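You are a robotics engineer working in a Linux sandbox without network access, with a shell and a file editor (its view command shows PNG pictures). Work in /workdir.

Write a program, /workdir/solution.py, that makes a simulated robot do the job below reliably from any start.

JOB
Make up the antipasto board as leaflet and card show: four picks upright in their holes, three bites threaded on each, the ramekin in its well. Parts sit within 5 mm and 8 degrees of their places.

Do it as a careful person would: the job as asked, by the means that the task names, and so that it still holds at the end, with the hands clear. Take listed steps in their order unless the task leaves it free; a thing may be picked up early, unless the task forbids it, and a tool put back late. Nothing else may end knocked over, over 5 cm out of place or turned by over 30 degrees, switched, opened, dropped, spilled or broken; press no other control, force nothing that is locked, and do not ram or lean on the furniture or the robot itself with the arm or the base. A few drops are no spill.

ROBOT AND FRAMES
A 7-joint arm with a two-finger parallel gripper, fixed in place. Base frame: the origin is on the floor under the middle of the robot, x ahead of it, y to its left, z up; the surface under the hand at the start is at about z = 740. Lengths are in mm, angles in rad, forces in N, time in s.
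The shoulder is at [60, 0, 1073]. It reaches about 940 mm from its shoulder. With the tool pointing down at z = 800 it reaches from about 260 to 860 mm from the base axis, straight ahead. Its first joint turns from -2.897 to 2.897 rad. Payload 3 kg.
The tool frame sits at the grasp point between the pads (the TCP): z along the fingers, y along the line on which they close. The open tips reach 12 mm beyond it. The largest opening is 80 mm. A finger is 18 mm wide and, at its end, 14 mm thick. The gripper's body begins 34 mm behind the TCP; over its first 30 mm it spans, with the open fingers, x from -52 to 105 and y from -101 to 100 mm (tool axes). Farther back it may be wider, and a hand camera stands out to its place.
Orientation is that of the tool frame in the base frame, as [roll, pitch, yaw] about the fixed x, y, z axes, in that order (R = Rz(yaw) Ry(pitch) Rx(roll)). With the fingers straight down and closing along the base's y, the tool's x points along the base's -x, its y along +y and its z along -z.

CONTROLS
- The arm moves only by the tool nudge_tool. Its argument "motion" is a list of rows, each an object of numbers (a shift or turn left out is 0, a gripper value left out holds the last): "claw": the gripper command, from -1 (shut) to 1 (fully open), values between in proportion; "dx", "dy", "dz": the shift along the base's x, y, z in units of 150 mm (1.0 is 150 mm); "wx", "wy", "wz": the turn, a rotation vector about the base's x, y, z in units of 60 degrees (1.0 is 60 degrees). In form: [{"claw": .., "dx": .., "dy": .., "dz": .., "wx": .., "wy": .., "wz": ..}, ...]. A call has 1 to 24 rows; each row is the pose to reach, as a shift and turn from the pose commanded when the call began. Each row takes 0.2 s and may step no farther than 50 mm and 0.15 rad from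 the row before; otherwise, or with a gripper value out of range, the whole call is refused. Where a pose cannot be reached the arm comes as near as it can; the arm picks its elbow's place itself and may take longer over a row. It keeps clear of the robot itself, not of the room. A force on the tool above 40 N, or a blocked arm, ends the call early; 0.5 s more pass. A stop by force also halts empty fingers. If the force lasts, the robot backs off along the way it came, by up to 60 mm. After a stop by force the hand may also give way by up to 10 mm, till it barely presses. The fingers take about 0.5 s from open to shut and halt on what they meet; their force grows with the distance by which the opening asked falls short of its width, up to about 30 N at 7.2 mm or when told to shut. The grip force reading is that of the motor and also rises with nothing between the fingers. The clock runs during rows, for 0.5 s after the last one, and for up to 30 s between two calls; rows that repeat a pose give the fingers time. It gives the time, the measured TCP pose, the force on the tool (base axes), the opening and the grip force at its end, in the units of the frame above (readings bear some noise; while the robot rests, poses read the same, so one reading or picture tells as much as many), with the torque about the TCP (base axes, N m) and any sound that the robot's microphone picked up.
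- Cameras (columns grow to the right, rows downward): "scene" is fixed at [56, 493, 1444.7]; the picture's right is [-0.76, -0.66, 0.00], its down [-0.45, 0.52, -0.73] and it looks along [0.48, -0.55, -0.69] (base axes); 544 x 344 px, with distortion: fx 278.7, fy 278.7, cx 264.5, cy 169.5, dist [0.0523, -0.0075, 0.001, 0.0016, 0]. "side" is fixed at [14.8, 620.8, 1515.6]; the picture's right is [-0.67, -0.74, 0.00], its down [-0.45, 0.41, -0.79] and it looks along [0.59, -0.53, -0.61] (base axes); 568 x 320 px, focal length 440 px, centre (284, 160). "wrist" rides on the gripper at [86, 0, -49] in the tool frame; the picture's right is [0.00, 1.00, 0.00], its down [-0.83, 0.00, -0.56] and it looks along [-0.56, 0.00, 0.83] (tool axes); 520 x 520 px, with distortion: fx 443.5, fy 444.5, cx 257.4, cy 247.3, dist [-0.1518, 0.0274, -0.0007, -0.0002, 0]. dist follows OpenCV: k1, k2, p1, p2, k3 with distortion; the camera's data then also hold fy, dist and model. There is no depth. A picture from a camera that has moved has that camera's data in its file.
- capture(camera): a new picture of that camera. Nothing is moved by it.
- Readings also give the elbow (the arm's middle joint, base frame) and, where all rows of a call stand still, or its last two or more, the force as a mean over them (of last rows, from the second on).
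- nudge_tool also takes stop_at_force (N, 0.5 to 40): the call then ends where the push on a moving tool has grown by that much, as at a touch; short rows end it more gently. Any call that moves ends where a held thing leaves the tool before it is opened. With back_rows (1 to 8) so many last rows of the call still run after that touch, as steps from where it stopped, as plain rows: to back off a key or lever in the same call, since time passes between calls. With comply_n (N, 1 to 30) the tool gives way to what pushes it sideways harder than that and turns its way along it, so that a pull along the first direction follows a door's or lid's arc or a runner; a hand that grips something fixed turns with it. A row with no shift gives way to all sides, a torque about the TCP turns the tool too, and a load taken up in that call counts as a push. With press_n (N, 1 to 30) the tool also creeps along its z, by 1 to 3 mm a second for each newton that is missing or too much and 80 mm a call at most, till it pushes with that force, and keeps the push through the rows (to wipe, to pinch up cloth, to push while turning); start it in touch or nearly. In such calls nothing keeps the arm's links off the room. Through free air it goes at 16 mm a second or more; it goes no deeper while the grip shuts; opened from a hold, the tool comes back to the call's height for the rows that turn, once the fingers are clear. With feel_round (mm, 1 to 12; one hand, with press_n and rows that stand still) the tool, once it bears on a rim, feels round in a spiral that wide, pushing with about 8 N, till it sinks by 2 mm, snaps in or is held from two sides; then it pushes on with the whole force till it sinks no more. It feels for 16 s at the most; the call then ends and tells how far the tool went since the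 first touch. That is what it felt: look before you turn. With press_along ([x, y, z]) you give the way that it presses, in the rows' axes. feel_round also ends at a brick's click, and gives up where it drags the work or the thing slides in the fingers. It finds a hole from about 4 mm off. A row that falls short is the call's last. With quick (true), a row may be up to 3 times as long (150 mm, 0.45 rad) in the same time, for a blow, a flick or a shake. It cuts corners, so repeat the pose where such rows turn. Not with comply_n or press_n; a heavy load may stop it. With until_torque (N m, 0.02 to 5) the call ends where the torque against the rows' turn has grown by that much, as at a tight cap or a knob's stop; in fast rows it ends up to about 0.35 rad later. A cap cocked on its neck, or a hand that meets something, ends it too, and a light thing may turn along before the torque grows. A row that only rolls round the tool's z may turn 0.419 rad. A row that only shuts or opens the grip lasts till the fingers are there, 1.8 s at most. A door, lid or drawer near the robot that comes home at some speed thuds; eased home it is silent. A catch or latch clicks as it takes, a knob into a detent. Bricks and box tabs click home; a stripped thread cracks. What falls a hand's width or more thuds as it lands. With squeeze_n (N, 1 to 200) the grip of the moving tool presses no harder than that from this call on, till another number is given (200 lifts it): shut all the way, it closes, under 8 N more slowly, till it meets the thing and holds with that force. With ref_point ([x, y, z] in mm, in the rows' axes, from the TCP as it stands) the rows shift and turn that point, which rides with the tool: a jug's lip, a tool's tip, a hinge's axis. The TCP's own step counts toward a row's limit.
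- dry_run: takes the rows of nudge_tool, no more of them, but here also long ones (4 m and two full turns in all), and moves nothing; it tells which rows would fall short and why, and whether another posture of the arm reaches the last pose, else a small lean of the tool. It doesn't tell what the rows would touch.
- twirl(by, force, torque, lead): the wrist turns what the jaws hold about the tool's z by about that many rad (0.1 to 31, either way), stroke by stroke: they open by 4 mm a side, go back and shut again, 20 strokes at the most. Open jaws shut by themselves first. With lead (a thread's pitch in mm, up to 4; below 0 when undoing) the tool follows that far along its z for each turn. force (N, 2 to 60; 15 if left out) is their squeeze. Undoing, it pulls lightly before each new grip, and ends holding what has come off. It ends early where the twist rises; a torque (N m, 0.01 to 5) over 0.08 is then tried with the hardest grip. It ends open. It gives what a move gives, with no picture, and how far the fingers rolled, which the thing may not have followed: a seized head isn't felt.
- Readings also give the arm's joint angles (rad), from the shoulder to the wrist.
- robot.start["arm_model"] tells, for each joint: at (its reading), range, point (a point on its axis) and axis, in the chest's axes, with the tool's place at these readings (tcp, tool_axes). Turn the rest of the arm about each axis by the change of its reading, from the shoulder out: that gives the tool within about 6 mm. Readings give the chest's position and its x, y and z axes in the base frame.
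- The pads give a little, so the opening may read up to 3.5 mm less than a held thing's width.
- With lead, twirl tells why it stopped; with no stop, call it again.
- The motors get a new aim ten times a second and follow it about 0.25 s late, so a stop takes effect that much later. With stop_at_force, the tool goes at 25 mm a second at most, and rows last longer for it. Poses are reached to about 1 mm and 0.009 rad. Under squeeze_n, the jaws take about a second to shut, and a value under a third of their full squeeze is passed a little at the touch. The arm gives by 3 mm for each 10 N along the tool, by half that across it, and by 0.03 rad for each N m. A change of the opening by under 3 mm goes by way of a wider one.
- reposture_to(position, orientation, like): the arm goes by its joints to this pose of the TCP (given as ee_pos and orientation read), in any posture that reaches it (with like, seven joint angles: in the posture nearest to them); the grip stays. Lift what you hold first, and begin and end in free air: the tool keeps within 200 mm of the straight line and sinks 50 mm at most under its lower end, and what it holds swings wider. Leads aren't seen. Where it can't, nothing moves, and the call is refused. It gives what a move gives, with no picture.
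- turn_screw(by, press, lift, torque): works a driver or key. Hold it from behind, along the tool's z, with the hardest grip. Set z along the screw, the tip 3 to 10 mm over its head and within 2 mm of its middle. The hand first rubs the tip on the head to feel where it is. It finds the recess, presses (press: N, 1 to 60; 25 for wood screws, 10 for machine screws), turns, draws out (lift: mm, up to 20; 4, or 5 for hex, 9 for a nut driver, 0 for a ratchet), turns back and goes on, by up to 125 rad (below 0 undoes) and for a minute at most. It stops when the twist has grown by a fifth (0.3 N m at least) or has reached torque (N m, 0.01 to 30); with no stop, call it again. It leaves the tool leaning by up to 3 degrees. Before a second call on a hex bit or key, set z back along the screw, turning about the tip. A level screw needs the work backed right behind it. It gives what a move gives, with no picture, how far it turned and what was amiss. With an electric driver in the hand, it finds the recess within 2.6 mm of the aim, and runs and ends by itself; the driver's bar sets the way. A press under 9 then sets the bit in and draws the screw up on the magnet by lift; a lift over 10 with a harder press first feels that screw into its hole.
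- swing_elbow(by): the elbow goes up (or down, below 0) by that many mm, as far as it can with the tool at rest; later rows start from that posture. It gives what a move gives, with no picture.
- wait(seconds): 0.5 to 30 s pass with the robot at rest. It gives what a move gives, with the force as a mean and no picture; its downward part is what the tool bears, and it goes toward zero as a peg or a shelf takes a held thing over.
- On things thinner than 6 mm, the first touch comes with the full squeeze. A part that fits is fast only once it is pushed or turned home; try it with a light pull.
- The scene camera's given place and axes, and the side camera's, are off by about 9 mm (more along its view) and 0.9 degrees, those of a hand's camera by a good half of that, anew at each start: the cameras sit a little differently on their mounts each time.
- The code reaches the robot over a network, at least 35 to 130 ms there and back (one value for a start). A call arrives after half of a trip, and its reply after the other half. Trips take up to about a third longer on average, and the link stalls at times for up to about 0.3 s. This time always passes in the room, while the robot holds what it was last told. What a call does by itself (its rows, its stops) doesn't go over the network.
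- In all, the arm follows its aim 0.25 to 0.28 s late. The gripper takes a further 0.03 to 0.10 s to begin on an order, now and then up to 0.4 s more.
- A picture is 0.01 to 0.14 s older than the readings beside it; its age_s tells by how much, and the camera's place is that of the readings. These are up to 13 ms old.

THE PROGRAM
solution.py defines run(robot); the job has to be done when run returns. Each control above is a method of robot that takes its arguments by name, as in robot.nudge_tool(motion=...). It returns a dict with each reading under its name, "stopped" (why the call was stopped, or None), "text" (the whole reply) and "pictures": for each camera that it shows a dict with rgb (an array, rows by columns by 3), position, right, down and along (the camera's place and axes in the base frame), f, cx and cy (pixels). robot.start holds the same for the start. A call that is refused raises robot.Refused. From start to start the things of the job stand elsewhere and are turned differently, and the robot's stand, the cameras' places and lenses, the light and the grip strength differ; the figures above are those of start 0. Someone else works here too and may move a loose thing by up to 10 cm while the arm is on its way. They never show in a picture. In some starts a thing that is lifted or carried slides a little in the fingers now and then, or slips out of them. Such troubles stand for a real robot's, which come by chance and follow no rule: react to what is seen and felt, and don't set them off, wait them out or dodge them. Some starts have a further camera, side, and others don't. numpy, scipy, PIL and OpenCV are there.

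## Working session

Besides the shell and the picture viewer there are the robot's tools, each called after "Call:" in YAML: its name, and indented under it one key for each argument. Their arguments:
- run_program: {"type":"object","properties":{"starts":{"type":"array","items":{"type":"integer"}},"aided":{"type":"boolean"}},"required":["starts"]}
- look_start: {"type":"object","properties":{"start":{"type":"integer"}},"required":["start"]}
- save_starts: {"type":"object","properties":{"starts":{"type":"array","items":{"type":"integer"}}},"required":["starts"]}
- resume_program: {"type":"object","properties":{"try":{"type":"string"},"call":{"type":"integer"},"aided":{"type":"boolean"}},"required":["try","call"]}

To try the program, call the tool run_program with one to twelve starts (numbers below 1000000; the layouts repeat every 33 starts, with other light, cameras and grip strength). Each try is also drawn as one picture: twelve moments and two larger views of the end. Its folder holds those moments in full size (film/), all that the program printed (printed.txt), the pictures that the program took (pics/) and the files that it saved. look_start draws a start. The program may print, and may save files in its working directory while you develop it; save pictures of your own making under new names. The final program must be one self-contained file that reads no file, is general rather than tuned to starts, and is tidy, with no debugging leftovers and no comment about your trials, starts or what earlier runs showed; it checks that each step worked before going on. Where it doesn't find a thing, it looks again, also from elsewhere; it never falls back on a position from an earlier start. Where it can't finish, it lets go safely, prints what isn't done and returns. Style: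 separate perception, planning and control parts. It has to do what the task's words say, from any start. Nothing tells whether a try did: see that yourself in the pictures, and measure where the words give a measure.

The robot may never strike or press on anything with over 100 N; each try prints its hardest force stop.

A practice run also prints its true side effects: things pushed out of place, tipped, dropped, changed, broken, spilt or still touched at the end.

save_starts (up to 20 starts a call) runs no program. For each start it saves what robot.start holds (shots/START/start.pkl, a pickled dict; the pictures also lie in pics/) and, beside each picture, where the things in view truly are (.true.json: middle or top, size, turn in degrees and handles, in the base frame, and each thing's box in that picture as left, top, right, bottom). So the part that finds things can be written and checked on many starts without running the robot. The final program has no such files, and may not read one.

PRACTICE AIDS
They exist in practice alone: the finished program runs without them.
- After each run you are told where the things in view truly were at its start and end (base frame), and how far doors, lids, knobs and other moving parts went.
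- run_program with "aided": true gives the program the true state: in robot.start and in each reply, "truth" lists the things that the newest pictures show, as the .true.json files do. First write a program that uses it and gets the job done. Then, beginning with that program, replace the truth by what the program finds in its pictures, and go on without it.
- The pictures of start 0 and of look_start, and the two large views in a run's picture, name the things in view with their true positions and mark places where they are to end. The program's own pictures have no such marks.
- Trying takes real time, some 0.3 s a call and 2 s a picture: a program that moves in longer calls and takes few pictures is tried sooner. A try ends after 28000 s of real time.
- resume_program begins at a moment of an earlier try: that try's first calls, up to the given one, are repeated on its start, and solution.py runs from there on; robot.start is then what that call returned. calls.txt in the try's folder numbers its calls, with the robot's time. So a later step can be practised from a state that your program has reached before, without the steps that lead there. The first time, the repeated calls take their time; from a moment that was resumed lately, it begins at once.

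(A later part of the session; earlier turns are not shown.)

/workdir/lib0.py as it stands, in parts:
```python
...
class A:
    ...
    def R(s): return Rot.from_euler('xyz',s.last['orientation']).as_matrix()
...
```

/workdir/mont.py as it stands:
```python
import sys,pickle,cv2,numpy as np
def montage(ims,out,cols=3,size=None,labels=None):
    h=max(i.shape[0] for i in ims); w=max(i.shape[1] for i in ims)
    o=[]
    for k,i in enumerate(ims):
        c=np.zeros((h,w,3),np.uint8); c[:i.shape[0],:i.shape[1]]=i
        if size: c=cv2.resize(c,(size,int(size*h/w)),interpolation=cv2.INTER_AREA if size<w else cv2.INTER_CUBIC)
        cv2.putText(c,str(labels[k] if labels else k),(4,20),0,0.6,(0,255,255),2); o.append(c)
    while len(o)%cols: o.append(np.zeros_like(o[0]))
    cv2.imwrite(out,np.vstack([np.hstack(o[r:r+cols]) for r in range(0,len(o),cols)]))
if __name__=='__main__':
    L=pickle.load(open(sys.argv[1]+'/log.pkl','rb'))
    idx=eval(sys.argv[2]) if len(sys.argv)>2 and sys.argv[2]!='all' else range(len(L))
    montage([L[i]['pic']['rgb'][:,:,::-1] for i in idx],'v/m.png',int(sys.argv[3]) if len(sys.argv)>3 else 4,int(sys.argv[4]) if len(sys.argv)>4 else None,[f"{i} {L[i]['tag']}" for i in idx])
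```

View /workdir/v/m.png

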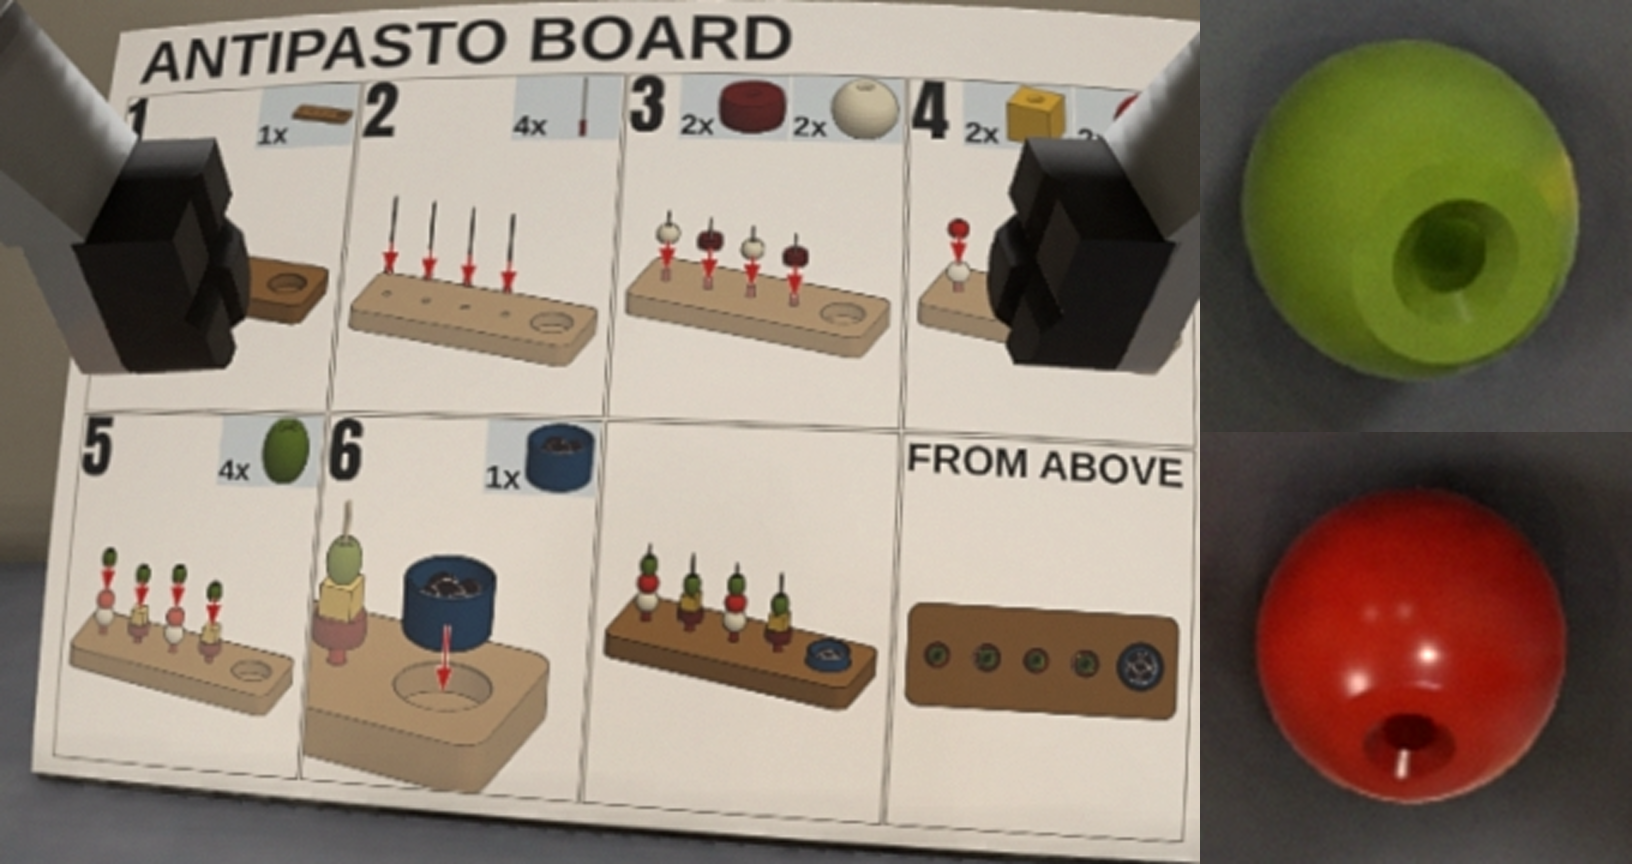

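```bash
cd /workdir; python3 - <<'E'
import pickle,cv2,numpy as np
from scipy.spatial.transform import Rotation as Rot
from mont import montage
np.set_printoptions(precision=3,suppress=True,linewidth=200)
ims=[]
for i in range(40):
    s=pickle.load(open(f'shots/{i}/start.pkl','rb'))
    p=s['pictures']['wrist']; R=Rot.from_euler('xyz',s['orientation']).as_matrix()
    if i<16 or i>32: print(i,R.T@(p['position']-s['ee_pos']),R.T@p['along'],p['rgb'].shape,p['f'],p.get('fy'),p['cx'],p['cy'],p.get('dist'),p.get('model'),s['orientation'],s['pictures']['scene'].get('model'), s['arm_model']['point'][0],s['chest position'])
    ims.append(p['rgb'][:,:,::-1])
montage(ims[1:21],'v/m.png',5,380,list(range(1,21)))
E
```

```text
0 [ 86.6     0.431 -49.4  ] [-0.562 -0.001  0.827] (520, 520, 3) 443.5 444.5 257.4 247.3 [-0.152  0.027 -0.001 -0.     0.   ] radial [3.142, 0.0, -3.141] radial [60.0, 0.0, 0.0] [0.0, -0.1, 1073.0]
1 [ 85.3     0.129 -49.3  ] [-0.563 -0.     0.826] (520, 520, 3) 443.5 444.5 257.4 247.3 [-0.152  0.027 -0.001 -0.     0.   ] radial [3.142, 0.0, 3.141] radial [60.0, 0.0, 0.0] [0.1, 0.1, 1073.2]
2 [ 85.6    -0.736 -49.4  ] [-0.561  0.     0.828] (520, 520, 3) 443.5 444.5 257.4 247.3 [-0.152  0.027 -0.001 -0.     0.   ] radial [3.141, 0.0, 3.142] radial [60.0, 0.0, 0.0] [-0.2, 0.1, 1073.1]
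3 [ 86.3     0.294 -49.5  ] [-0.562  0.002  0.827] (520, 520, 3) 443.5 444.5 257.4 247.3 [-0.152  0.027 -0.001 -0.     0.   ] radial [3.141, 0.0, -3.142] radial [60.0, 0.0, 0.0] [0.0, 0.1, 1072.9]
4 [ 86.099   0.608 -49.4  ] [-0.562  0.     0.827] (520, 520, 3) 443.5 444.5 257.4 247.3 [-0.152  0.027 -0.001 -0.     0.   ] radial [-3.141, 0.0, -3.14] radial [60.0, 0.0, 0.0] [0.1, 0.0, 1073.0]
5 [ 86.5    -0.369 -49.4  ] [-0.564  0.001  0.826] (520, 520, 3) 443.5 444.5 257.4 247.3 [-0.152  0.027 -0.001 -0.     0.   ] radial [3.142, 0.0, -3.141] radial [60.0, 0.0, 0.0] [0.0, 0.1, 1073.0]
6 [ 85.9     0.585 -49.3  ] [-0.562 -0.001  0.827] (520, 520, 3) 443.5 444.5 257.4 247.3 [-0.152  0.027 -0.001 -0.     0.   ] radial [-3.142, 0.0, -3.142] radial [60.0, 0.0, 0.0] [-0.0, -0.0, 1073.1]
7 [ 86.1     0.694 -49.4  ] [-0.563 -0.     0.826] (520, 520, 3) 443.5 444.5 257.4 247.3 [-0.152  0.027 -0.001 -0.     0.   ] radial [3.141, 0.0, -3.142] radial [60.0, 0.0, 0.0] [-0.1, -0.1, 1073.0]
8 [ 86.5    -0.006 -49.2  ] [-0.563 -0.001  0.827] (520, 520, 3) 443.5 444.5 257.4 247.3 [-0.152  0.027 -0.001 -0.     0.   ] radial [3.141, 0.0, -3.142] radial [60.0, 0.0, 0.0] [-0.0, -0.1, 1073.2]
9 [ 85.8    -0.831 -49.3  ] [-0.561  0.001  0.828] (520, 520, 3) 443.5 444.5 257.4 247.3 [-0.152  0.027 -0.001 -0.     0.   ] radial [-3.142, 0.0, 3.141] radial [60.0, 0.0, 0.0] [-0.1, 0.0, 1073.0]
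10 [ 85.2    -0.664 -49.4  ] [-0.562  0.002  0.827] (520, 520, 3) 443.5 444.5 257.4 247.3 [-0.152  0.027 -0.001 -0.     0.   ] radial [-3.141, 0.0, -3.142] radial [60.0, 0.0, 0.0] [-0.2, 0.2, 1073.0]
11 [ 86.9     0.222 -49.3  ] [-0.562 -0.002  0.827] (520, 520, 3) 443.5 444.5 257.4 247.3 [-0.152  0.027 -0.001 -0.     0.   ] radial [-3.141, 0.0, -3.141] radial [60.0, 0.0, 0.0] [0.1, 0.1, 1073.1]
12 [ 85.6    -0.194 -49.4  ] [-0.563 -0.001  0.827] (520, 520, 3) 443.5 444.5 257.4 247.3 [-0.152  0.027 -0.001 -0.     0.   ] radial [-3.141, 0.0, 3.142] radial [60.0, 0.0, 0.0] [0.0, -0.0, 1073.1]
13 [ 86.5    -0.015 -49.4  ] [-0.562  0.001  0.827] (520, 520, 3) 443.5 444.5 257.4 247.3 [-0.152  0.027 -0.001 -0.     0.   ] radial [-3.142, 0.0, -3.142] radial [60.0, 0.0, 0.0] [-0.1, 0.0, 1073.0]
14 [ 85.7     0.194 -49.1  ] [-0.562 -0.     0.827] (520, 520, 3) 443.5 444.5 257.4 247.3 [-0.152  0.027 -0.001 -0.     0.   ] radial [3.141, 0.0, -3.142] radial [60.0, 0.0, 0.0] [-0.1, -0.0, 1073.1]
15 [ 86.3     0.764 -49.2  ] [-0.564 -0.     0.826] (520, 520, 3) 443.5 444.5 257.4 247.3 [-0.152  0.027 -0.001 -0.     0.   ] radial [3.141, 0.0, 3.142] radial [60.0, 0.0, 0.0] [0.0, -0.0, 1072.9]
33 [ 86.      0.445 -49.1  ] [-0.562  0.     0.827] (520, 520, 3) 443.5 444.5 257.4 247.3 [-0.152  0.027 -0.001 -0.     0.   ] radial [3.142, 0.0, -3.142] radial [60.0, 0.0, 0.0] [-0.0, -0.1, 1073.0]
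34 [ 86.6    -0.106 -49.1  ] [-0.563 -0.001  0.826] (520, 520, 3) 443.5 444.5 257.4 247.3 [-0.152  0.027 -0.001 -0.     0.   ] radial [3.141, 0.0, -3.142] radial [60.0, 0.0, 0.0] [0.1, 0.0, 1073.2]
35 [ 85.899  -0.98  -49.299] [-0.562  0.001  0.827] (520, 520, 3) 443.5 444.5 257.4 247.3 [-0.152  0.027 -0.001 -0.     0.   ] radial [-3.141, 0.0, 3.141] radial [60.0, 0.0, 0.0] [-0.0, 0.0, 1073.1]
36 [ 85.6     0.464 -49.4  ] [-0.565  0.     0.825] (520, 520, 3) 443.5 444.5 257.4 247.3 [-0.152  0.027 -0.001 -0.     0.   ] radial [3.141, 0.0, 3.142] radial [60.0, 0.0, 0.0] [-0.3, -0.1, 1073.1]
37 [ 86.5     0.494 -49.3  ] [-0.562  0.003  0.827] (520, 520, 3) 443.5 444.5 257.4 247.3 [-0.152  0.027 -0.001 -0.     0.   ] radial [3.141, 0.0, -3.142] radial [60.0, 0.0, 0.0] [0.1, -0.1, 1072.8]
38 [ 85.6    0.38 -49.2 ] [-0.562 -0.     0.827] (520, 520, 3) 443.5 444.5 257.4 247.3 [-0.152  0.027 -0.001 -0.     0.   ] radial [3.141, 0.0, -3.141] radial [60.0, 0.0, 0.0] [-0.0, 0.1, 1072.9]
39 [ 86.5   -0.48 -49.1 ] [-0.563  0.     0.827] (520, 520, 3) 443.5 444.5 257.4 247.3 [-0.152  0.027 -0.001 -0.     0.   ] radial [-3.141, 0.0, 3.141] radial [60.0, 0.0, 0.0] [-0.1, 0.0, 1072.9]
```

View /workdir/v/m.png

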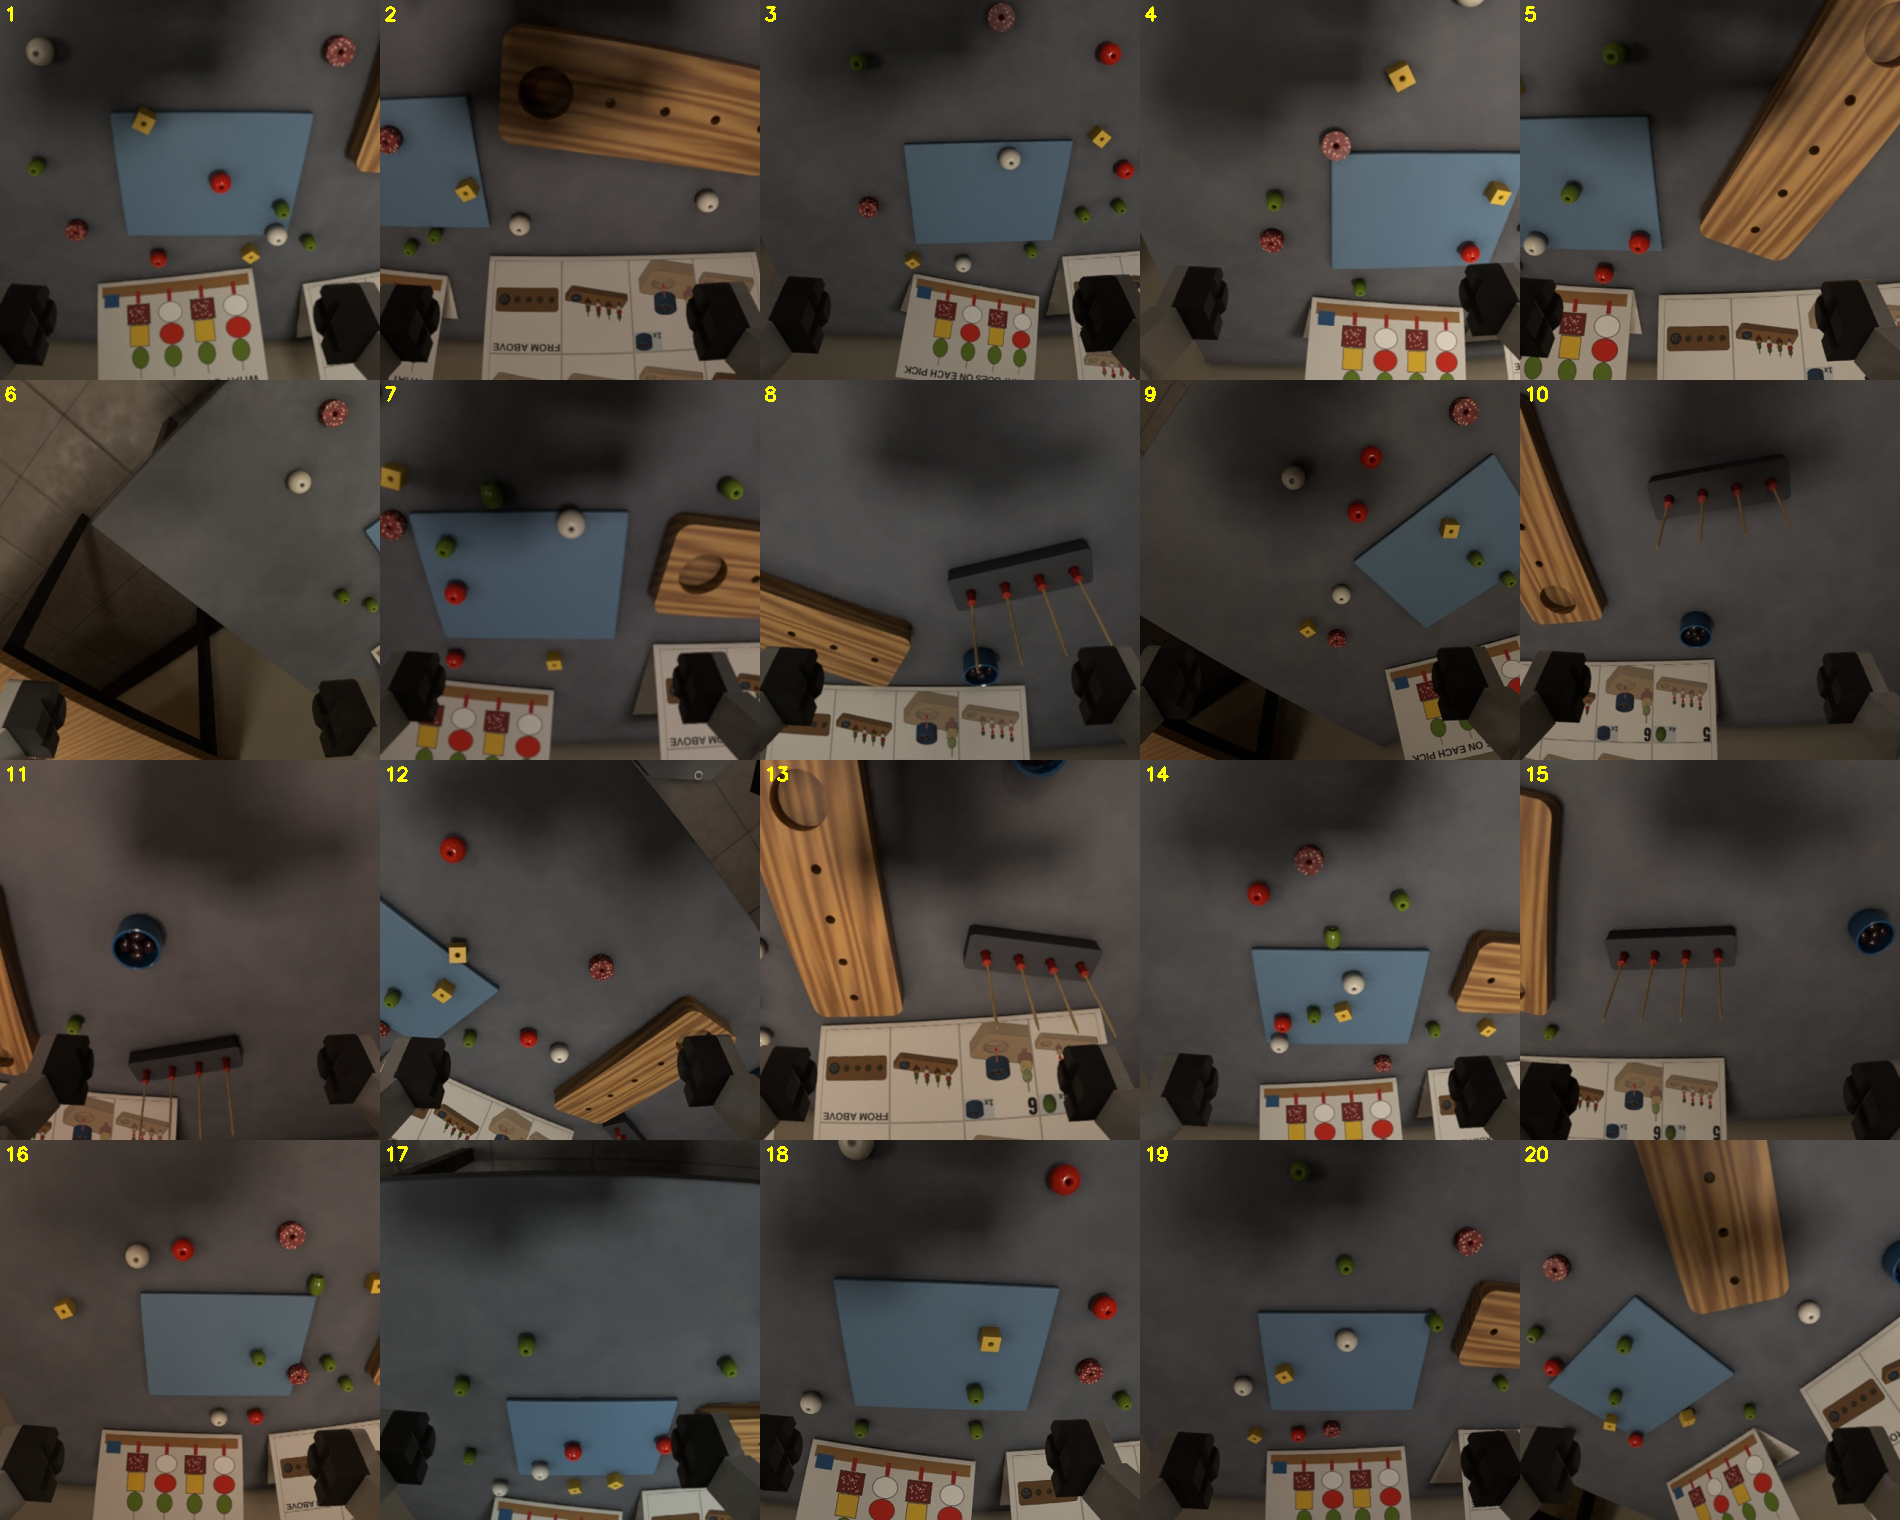

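```bash
cd /workdir; cat > camtools.py <<'E'
import numpy as np, cv2
from scipy.spatial.transform import Rotation as Rot
class Cam:
    def __init__(s,pic,corr=None):
        s.rgb=pic['rgb']; s.K=np.array([[pic['f'],0,pic['cx']],[0,pic.get('fy',pic['f']),pic['cy']],[0,0,1.]])
        s.D=np.array(pic.get('dist',np.zeros(5)),float)
        M=np.column_stack([pic['right'],pic['down'],pic['along']]); u,_,vt=np.linalg.svd(M); s.R=u@vt; s.p=np.array(pic['position'],float)
        if corr is not None:
            s.p=s.p+s.R@corr[:3]; s.R=s.R@Rot.from_rotvec(corr[3:6]).as_matrix()
    def proj(s,P):
        q=(np.atleast_2d(P)-s.p)@s.R; x=q[:,0]/q[:,2]; y=q[:,1]/q[:,2]; r2=x*x+y*y; k1,k2,p1,p2,k3=s.D
        g=1+k1*r2+k2*r2*r2+k3*r2**3
        return np.column_stack([s.K[0,0]*(x*g+2*p1*x*y+p2*(r2+2*x*x))+s.K[0,2], s.K[1,1]*(y*g+p1*(r2+2*y*y)+2*p2*x*y)+s.K[1,2]])
    def ray(s,uv):
        n=cv2.undistortPointsIter(np.array(uv,float).reshape(-1,1,2),s.K,s.D,None,None,(3,30,1e-9)).reshape(-1,2)
        d=np.column_stack([n,np.ones(len(n))])@s.R.T; return d/np.linalg.norm(d,axis=1)[:,None]
    def onz(s,uv,z):
        d=s.ray(uv); return s.p+d*((z-s.p[2])/d[:,2])[:,None]
    def ortho(s,c,z,half,res,yaw=0):
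        n=int(2*half[0]/res),int(2*half[1]/res)
        a,b=np.meshgrid((np.arange(n[0])+.5)*res-half[0],(np.arange(n[1])+.5)*res-half[1])
        co,si=np.cos(yaw),np.sin(yaw)
        P=np.stack([c[0]+co*a+si*b,c[1]+si*a-co*b,np.full_like(a,z)],-1)
        uv=s.proj(P.reshape(-1,3)).reshape(n[1],n[0],2).astype(np.float32)
        return cv2.remap(s.rgb,uv[...,0],uv[...,1],cv2.INTER_CUBIC)
E
python3 - <<'E'
import pickle,cv2,numpy as np
from camtools import *
from scipy.optimize import least_squares
np.set_printoptions(precision=2,suppress=True,linewidth=200)
L=pickle.load(open('runs/004_start0/log.pkl','rb'))
k=568/480
obs={4:{0:(107,731-439),1:(186,722-439),2:(270,711-439),3:(355,699-439)},5:{1:(593-480,733-439),2:(748-480,716-439)},6:{3:(1045-960,766-439)},7:{0:(1462-1440,503-439),1:(1545-1440,487-439),2:(1638-1440,472-439),3:(1737-1440,459-439)}}
O=[]
for i,d in obs.items():
    g=L[i]['pic']['rgb'][...,0].astype(float)
    for h,uv in d.items():
        u,v=int(uv[0]*k),int(uv[1]*k); r=26 if i in(5,6) else 16
        w=g[v-r:v+r+1,max(u-r,0):u+r+1]; th=(np.median(w)+np.median(w[r-3:r+3,r-3:r+3]))/2
        n,lab=cv2.connectedComponents((w<th).astype(np.uint8)); m=lab==lab[r,r]
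        ys,xs=np.nonzero(m); c=(xs.mean()+u-r,ys.mean()+v-r); O.append((i,h,c))
        cam=Cam(L[i]['pic']); P=cam.onz(np.column_stack([xs+u-r,ys+v-r]),772)
        print(i,h,np.round(c,1),P.mean(0),4*np.sqrt(np.linalg.eigvalsh(np.cov(P[:,:2].T))))
def res(x):
    r=[]
    for i,h,c in O:
        r+=list(Cam(L[i]['pic'],x[:6]).proj([x[6+2*h],x[7+2*h],772])[0]-c)
    return np.r_[r,x[:3]/10,x[3:6]/0.02]
x=least_squares(res,np.r_[np.zeros(6),700,30,695,90,686,140,680,200]).x
print(x[:3],np.degrees(x[3:6]),res(x)); H=x[6:].reshape(4,2); a=np.radians(99)
print(H,(H-[686,152])@np.array([[np.cos(a),-np.sin(a)],[np.sin(a),np.cos(a)]]))
ims=[Cam(L[i]['pic'],x).ortho([686,152],772,(180,80),0.25,a) for i in (4,6)]
ims[1]=np.clip(ims[1]*1.8,0,255).astype(np.uint8)
cv2.imwrite('v/m.png',np.vstack(ims)[:,:,::-1])
c=Cam(L[8]['pic'],x); 
print(c.proj([[617,435,z] for z in (762,765,770,775,780,785,790,870,875)]))
cv2.imwrite('v/a.png',cv2.resize(np.clip(L[8]['pic']['rgb'][90:430,200:290,::-1]*2.,0,255).astype(np.uint8),None,fx=4,fy=4,interpolation=cv2.INTER_CUBIC).transpose(1,0,2))
cv2.imwrite('v/m.png',np.vstack([np.vstack(ims)[:,:1360,::-1],cv2.imread('v/a.png')]))
E
```

```text
4 0 [126.5 345.1] [697.3   28.97 772.  ] [ 9.34 10.29]
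4 1 [220.2 334.5] [688.21  83.3  772.  ] [9.62 9.97]
4 2 [319.4 322.1] [679.28 137.51 772.  ] [ 9.76 10.12]
4 3 [419.6 308.5] [670.55 191.6  772.  ] [ 9.9  10.33]
5 1 [133.7 347.3] [688.35  85.74 772.  ] [8.55 9.3 ]
5 2 [316.8 326.2] [679.71 136.94 772.  ] [8.3  9.11]
6 3 [ 89.7 390.8] [671.29 197.22 772.  ] [12.63 23.56]
7 0 [27.1 75.6] [706.05  27.84 772.  ] [ 9.86 10.34]
7 1 [123.9  56.3] [697.01  83.43 772.  ] [9.77 9.98]
7 2 [233.8  38.4] [688.03 138.74 772.  ] [9.62 9.65]
7 3 [351.9  24. ] [679.23 193.74 772.  ] [ 9.57 10.11]
[  1.66  -5.06 -11.07] [-0.1  -0.26  0.1 ] [ 1.4   0.28  1.59  0.47  0.07  0.58 -1.41  2.13 -0.64  0.3   0.36  0.61  1.05 -2.31 -1.33  0.18 -0.4  -0.53 -0.65 -1.2  -0.12  0.1   0.17 -0.51 -1.11 -0.09 -0.23  0.09]
[[694.44  27.21]
 [685.18  83.83]
 [676.04 139.3 ]
 [668.18 194.8 ]] [[-124.57   11.19]
 [ -67.21   11.47]
 [ -10.99   11.83]
 [  45.06   10.9 ]]
[[250.83 172.26]
 [250.75 177.33]
 [250.62 185.96]
 [250.49 194.8 ]
 [250.35 203.85]
 [250.21 213.13]
 [250.07 222.64]
 [247.53 408.16]
 [247.35 421.88]]
```

View /workdir/v/m.png

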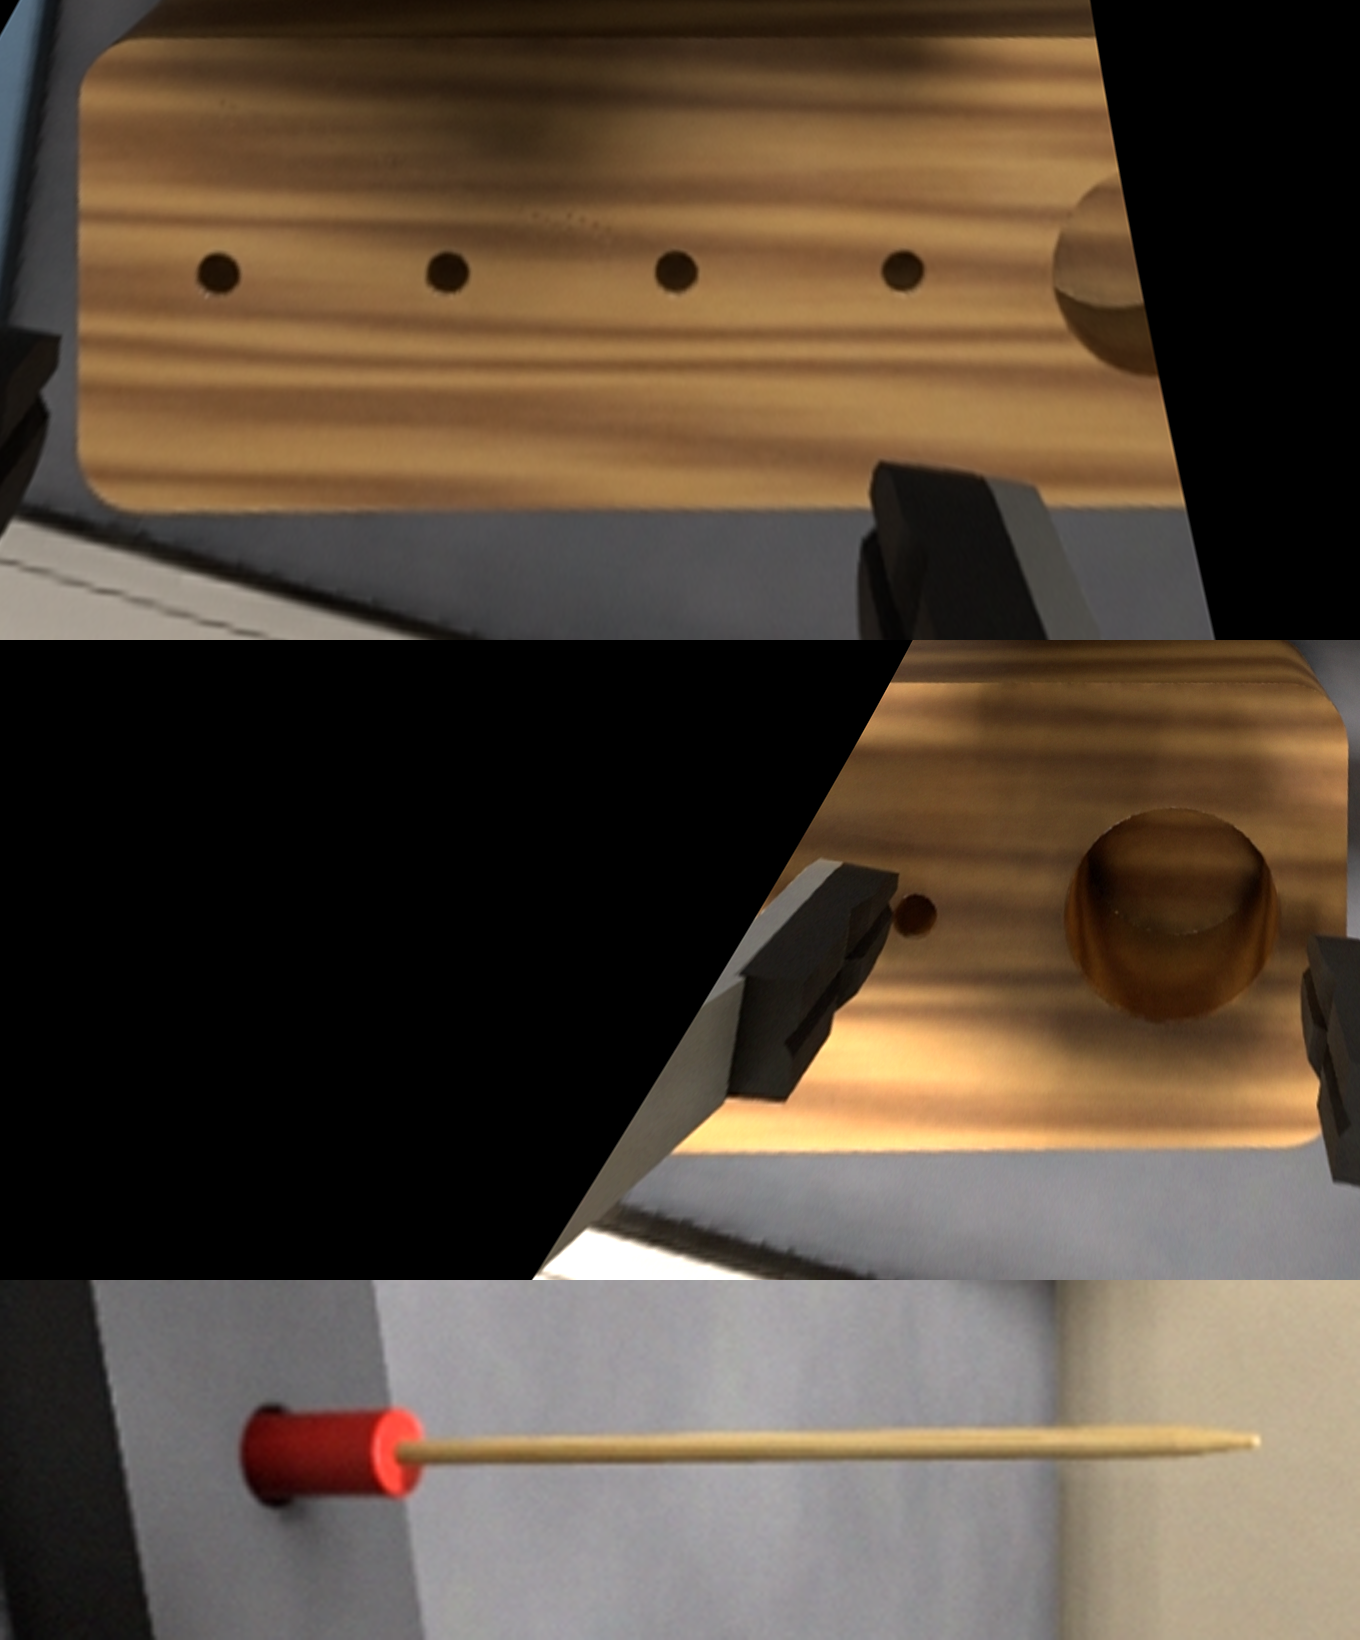

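```bash
cd /workdir; cat > lib0.py <<'E'
import numpy as np, time, pickle, cv2
from scipy.spatial.transform import Rotation as Rot
def RR(psi,th=0.0):
    h=np.array([np.cos(psi),np.sin(psi),0]); ez=np.array([0,0,1.])
    x=np.cos(th)*h+np.sin(th)*ez; z=np.sin(th)*h-np.cos(th)*ez
    return np.column_stack([x,np.cross(z,x),z])
class A:
    def __init__(s,robot,claw=1.0):
        s.r=robot; s.last=robot.start; s.claw=claw; s.log=[]; s.truth=robot.start.get('truth'); s.cp=s.p; s.cR=s.R
    @property
    def p(s): return np.array(s.last['ee_pos'],float)
    @property
    def R(s): return Rot.from_euler('xyz',s.last['orientation']).as_matrix()
    def note(s,r,tag=''):
        s.last=r
        print(tag,'t',r['time_s'],r['ee_pos'],'err',np.round(s.p-s.cp,1),np.round(Rot.from_matrix(s.R@s.cR.T).as_rotvec(),3),'F',r['wrist_force'],r['ft_torque'],'op',r['opening'],r['gripper_force'],r['stopped'], 'q7',r['joint angles'][6])
        return r
    def go(s,p,R=None,step=40,ang=0.14,tag='go',settle=2,**kw):
        p=np.array(p,float); R=s.cR if R is None else R
        d=p-s.cp; w=Rot.from_matrix(R@s.cR.T).as_rotvec()
        n=int(max(1,np.ceil(np.linalg.norm(d)/step),np.ceil(np.linalg.norm(w)/ang)))
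        while n>0:
            m=min(n,24-settle); rows=[]
            for i in range(1,m+1):
                a=d*i/n/150; b=w*i/n/np.radians(60)
                rows.append(dict(claw=s.claw,dx=a[0],dy=a[1],dz=a[2],wx=b[0],wy=b[1],wz=b[2]))
            if m==n: rows+=[rows[-1]]*settle
            s.cp=s.cp+d*m/n; s.cR=Rot.from_rotvec(w*m/n).as_matrix()@s.cR
            r=s.note(s.r.nudge_tool(motion=rows,**kw),tag)
            d=d*(n-m)/n; w=w*(n-m)/n; n-=m
            if r['stopped']: s.cp=s.p; s.cR=s.R; print(r['text']); break
        return r
    def rel(s,d,**kw): return s.go(s.cp+np.array(d,float),**kw)
    def grip(s,w,n=3,**kw):
        s.claw=float(np.clip(w/40-1,-1,1))
        return s.note(s.r.nudge_tool(motion=[dict(claw=s.claw)]*n,**kw),'grip')
    def wait(s,t): return s.note(s.r.wait(seconds=t),'wait')
    def cap(s,cam='wrist',tag=''):
        r=s.r.capture(camera=cam)
        if 'truth' in r: s.truth=r['truth']
        s.log.append(dict(tag=tag,cam=cam,pic=r['pictures'][cam],p=s.p,R=s.R,truth=r.get('truth'),last={k:v for k,v in s.last.items() if k!='pictures'}))
        return r
    def show(s,name):
        for t in s.truth or []:
            if name in t['name']: print('   ',t['name'],t['centre'],t['yaw'],t['tilt'],t['foot_top_z'])
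    def save(s): pickle.dump(s.log,open('log.pkl','wb'))
E
cat > exp2.py <<'E'
def run(robot):
    a=A(robot)
    def look(P,psi,th,d):
        R=RR(psi,th); c=np.array([86,0,-49.])+d*np.array([-.562,0,.827])
        a.go(np.array(P)-R@c,R,settle=0); a.wait(0.5); a.wait(0.5); a.wait(1); a.cap(tag=f'{psi:.1f} {th}')
    c=[575,117,772]
    look(c,np.pi,0,420)
    look(c,np.pi,0,250)
    look(c,np.pi/2,0,330)
    look(c,0.3,0.3,330)
    look(c,0.3,0.6,330)
    look(c,0.3,0.6,200)
    look(c,np.pi/2,0.5,330)
    look(c,np.pi,0.5,330)
    look(c,-np.pi/2,0.5,330)
    look(c,-np.pi/2,0.0,330)
    look([575,200,772],-np.pi/2,0.5,170)
    a.grip(0); a.cap()
    a.grip(20); a.cap()
    a.grip(40); a.cap()
    a.save()
E
cat lib0.py exp2.py > solution.py
```

```text
(no output)
```

Call:
run_program:
  starts: [14]

```text
start 14: the program ran to its end; ended at 72 s after 61 calls; force stops 0; side effects: none; picture: runs/005_start14/film.png
truly, at the start (base frame, mm): antipasto board middle [569.0, 117.0, 756.0], turned 86.0 degrees; cocktail pick middle [556.0, 441.0, 812.0], turned -98.0 degrees; cocktail pick middle [551.0, 402.0, 812.0], turned -98.0 degrees; cocktail pick middle [546.0, 362.0, 812.0], turned -98.0 degrees; cocktail pick middle [541.0, 322.0, 812.0], turned -98.0 degrees; olive ramekin middle [633.0, 342.0, 757.0], turned -161.0 degrees; mozzarella ball middle [701.0, -302.0, 762.0], turned 3.0 degrees; cherry tomato middle [447.0, -307.0, 752.0], turned -148.0 degrees; green olive middle [508.0, -221.0, 750.0], turned -88.0 degrees; salami chunk middle [772.0, -129.0, 748.0], turned -159.0 degrees; cheese cube middle [678.0, 31.0, 750.0], turned 151.0 degrees; green olive middle [677.0, -58.0, 752.0], turned -119.0 degrees; mozzarella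 ball middle [572.0, -192.0, 762.0], turned 88.0 degrees; cherry tomato middle [654.0, -293.0, 762.0], turned -90.0 degrees; green olive middle [634.0, -246.0, 762.0], turned 102.0 degrees; salami chunk middle [408.0, -248.0, 748.0], turned 19.0 degrees
truly, at the end (base frame, mm): antipasto board middle [569.0, 117.0, 756.0], turned 86.0 degrees; cocktail pick middle [556.0, 441.0, 812.0], turned -98.0 degrees; cocktail pick middle [551.0, 402.0, 812.0], turned -98.0 degrees; cocktail pick middle [546.0, 362.0, 812.0], turned -98.0 degrees; cocktail pick middle [541.0, 322.0, 812.0], turned -98.0 degrees; olive ramekin middle [633.0, 342.0, 757.0], turned -161.0 degrees; mozzarella ball middle [701.0, -302.0, 762.0], turned 3.0 degrees; cherry tomato middle [447.0, -307.0, 752.0], turned -148.0 degrees; green olive middle [508.0, -221.0, 750.0], turned -88.0 degrees; salami chunk middle [772.0, -129.0, 748.0], turned -159.0 degrees; cheese cube middle [678.0, 31.0, 750.0], turned 151.0 degrees; green olive middle [677.0, -58.0, 752.0], turned -119.0 degrees; mozzarella ball middle [572.0, -192.0, 762.0], turned 88.0 degrees; cherry tomato middle [654.0, -293.0, 762.0], turned -90.0 degrees; green olive middle [634.0, -246.0, 762.0], turned 102.0 degrees; salami chunk middle [408.0, -248.0, 748.0], turned 19.0 degrees
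9 12.4 -3.1] [ 0.061 -0.039  0.162] F [-0.1, 0.0, -0.7] [0.0, -0.02, 0.03] op 80.0 0.1 None q7 -0.607
wait t 47.7 [592.2, 129.4, 1013.1] err [-2.9 12.4 -3.1] [ 0.061 -0.039  0.162] F [0.8, -0.2, 0.7] [-0.02, -0.01, 0.0] op 80.0 0.0 None q7 -0.607
wait t 49.2 [592.2, 129.4, 1013.1] err [-2.9 12.4 -3.1] [ 0.061 -0.039  0.162] F [0.3, 0.3, -0.6] [-0.01, -0.01, 0.0] op 80.0 0.0 None q7 -0.607
go t 52.3 [571.5, 149.0, 1013.4] err [-3.5 11.9 -2.8] [0.035 0.059 0.17 ] F [0.3, 0.0, -0.1] [-0.01, 0.01, 0.02] op 80.0 0.1 None q7 -1.934
wait t 53.4 [571.7, 149.1, 1013.4] err [-3.3 12.  -2.8] [0.034 0.058 0.167] F [-0.3, -0.4, 0.1] [0.0, 0.03, 0.0] op 80.0 0.0 None q7 -1.93
wait t 54.5 [571.7, 149.1, 1013.4] err [-3.3 12.  -2.8] [0.034 0.058 0.167] F [0.5, 0.0, -0.7] [-0.02, 0.01, -0.02] op 80.0 0.2 None q7 -1.93
wait t 56.1 [571.7, 149.1, 1013.4] err [-3.3 12.  -2.8] [0.034 0.058 0.167] F [0.0, 0.1, 0.1] [0.01, -0.02, 0.02] op 80.0 0.1 None q7 -1.93
go t 57.6 [571.5, 29.0, 993.1] err [-3.5 11.5 -2.8] [ 0.039 -0.028  0.179] F [0.6, 0.5, 1.4] [-0.03, 0.01, 0.02] op 80.0 0.0 None q7 -2.328
wait t 58.8 [571.3, 29.1, 992.9] err [-3.7 11.6 -3. ] [ 0.036 -0.029  0.177] F [-0.4, 0.4, -0.3] [0.01, -0.03, 0.0] op 80.0 0.1 None q7 -2.325
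wait t 59.8 [571.3, 29.1, 992.9] err [-3.7 11.6 -3. ] [ 0.036 -0.029  0.177] F [-0.6, 0.0, 0.3] [0.0, -0.03, 0.03] op 80.0 0.2 None q7 -2.325
wait t 61.4 [571.3, 29.1, 992.9] err [-3.7 11.6 -3. ] [ 0.036 -0.029  0.177] F [0.1, 0.8, -0.1] [0.0, -0.03, -0.02] op 80.0 0.1 None q7 -2.325
go t 63.7 [572.3, 247.3, 855.5] err [-2.7 11.8 -1.5] [0.033 0.063 0.165] F [-0.1, 0.5, 0.1] [0.04, 0.0, 0.02] op 80.0 0.1 None q7 -1.712
wait t 64.8 [572.4, 246.9, 855.9] err [-2.6 11.4 -1.1] [0.037 0.063 0.165] F [-0.3, 0.9, -0.2] [0.0, -0.04, -0.02] op 80.0 0.0 None q7 -1.714
wait t 65.8 [572.4, 246.9, 855.9] err [-2.6 11.4 -1.1] [0.037 0.063 0.165] F [0.1, -0.4, 0.8] [-0.03, 0.04, 0.01] op 80.0 0.0 None q7 -1.714
wait t 67.4 [572.4, 246.9, 855.9] err [-2.6 11.4 -1.1] [0.037 0.063 0.165] F [-0.7, 0.7, 0.1] [0.01, 0.01, 0.0] op 80.0 0.0 None q7 -1.714
grip t 69.1 [572.4, 246.9, 855.9] err [-2.6 11.4 -1.1] [0.037 0.063 0.165] F [-0.3, 0.1, 0.7] [0.03, 0.02, 0.04] op 0.0 28.4 None q7 -1.714
grip t 70.6 [572.4, 246.9, 855.9] err [-2.6 11.4 -1.1] [0.037 0.063 0.165] F [-0.2, 0.4, 0.7] [0.01, 0.01, 0.0] op 20.0 0.0 None q7 -1.714
grip t 72.1 [572.4, 246.9, 855.8] err [-2.6 11.4 -1.2] [0.037 0.063 0.165] F [-0.2, 1.3, 0.3] [-0.01, 0.06, 0.01] op 40.0 0.0 None q7 -1.714
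```

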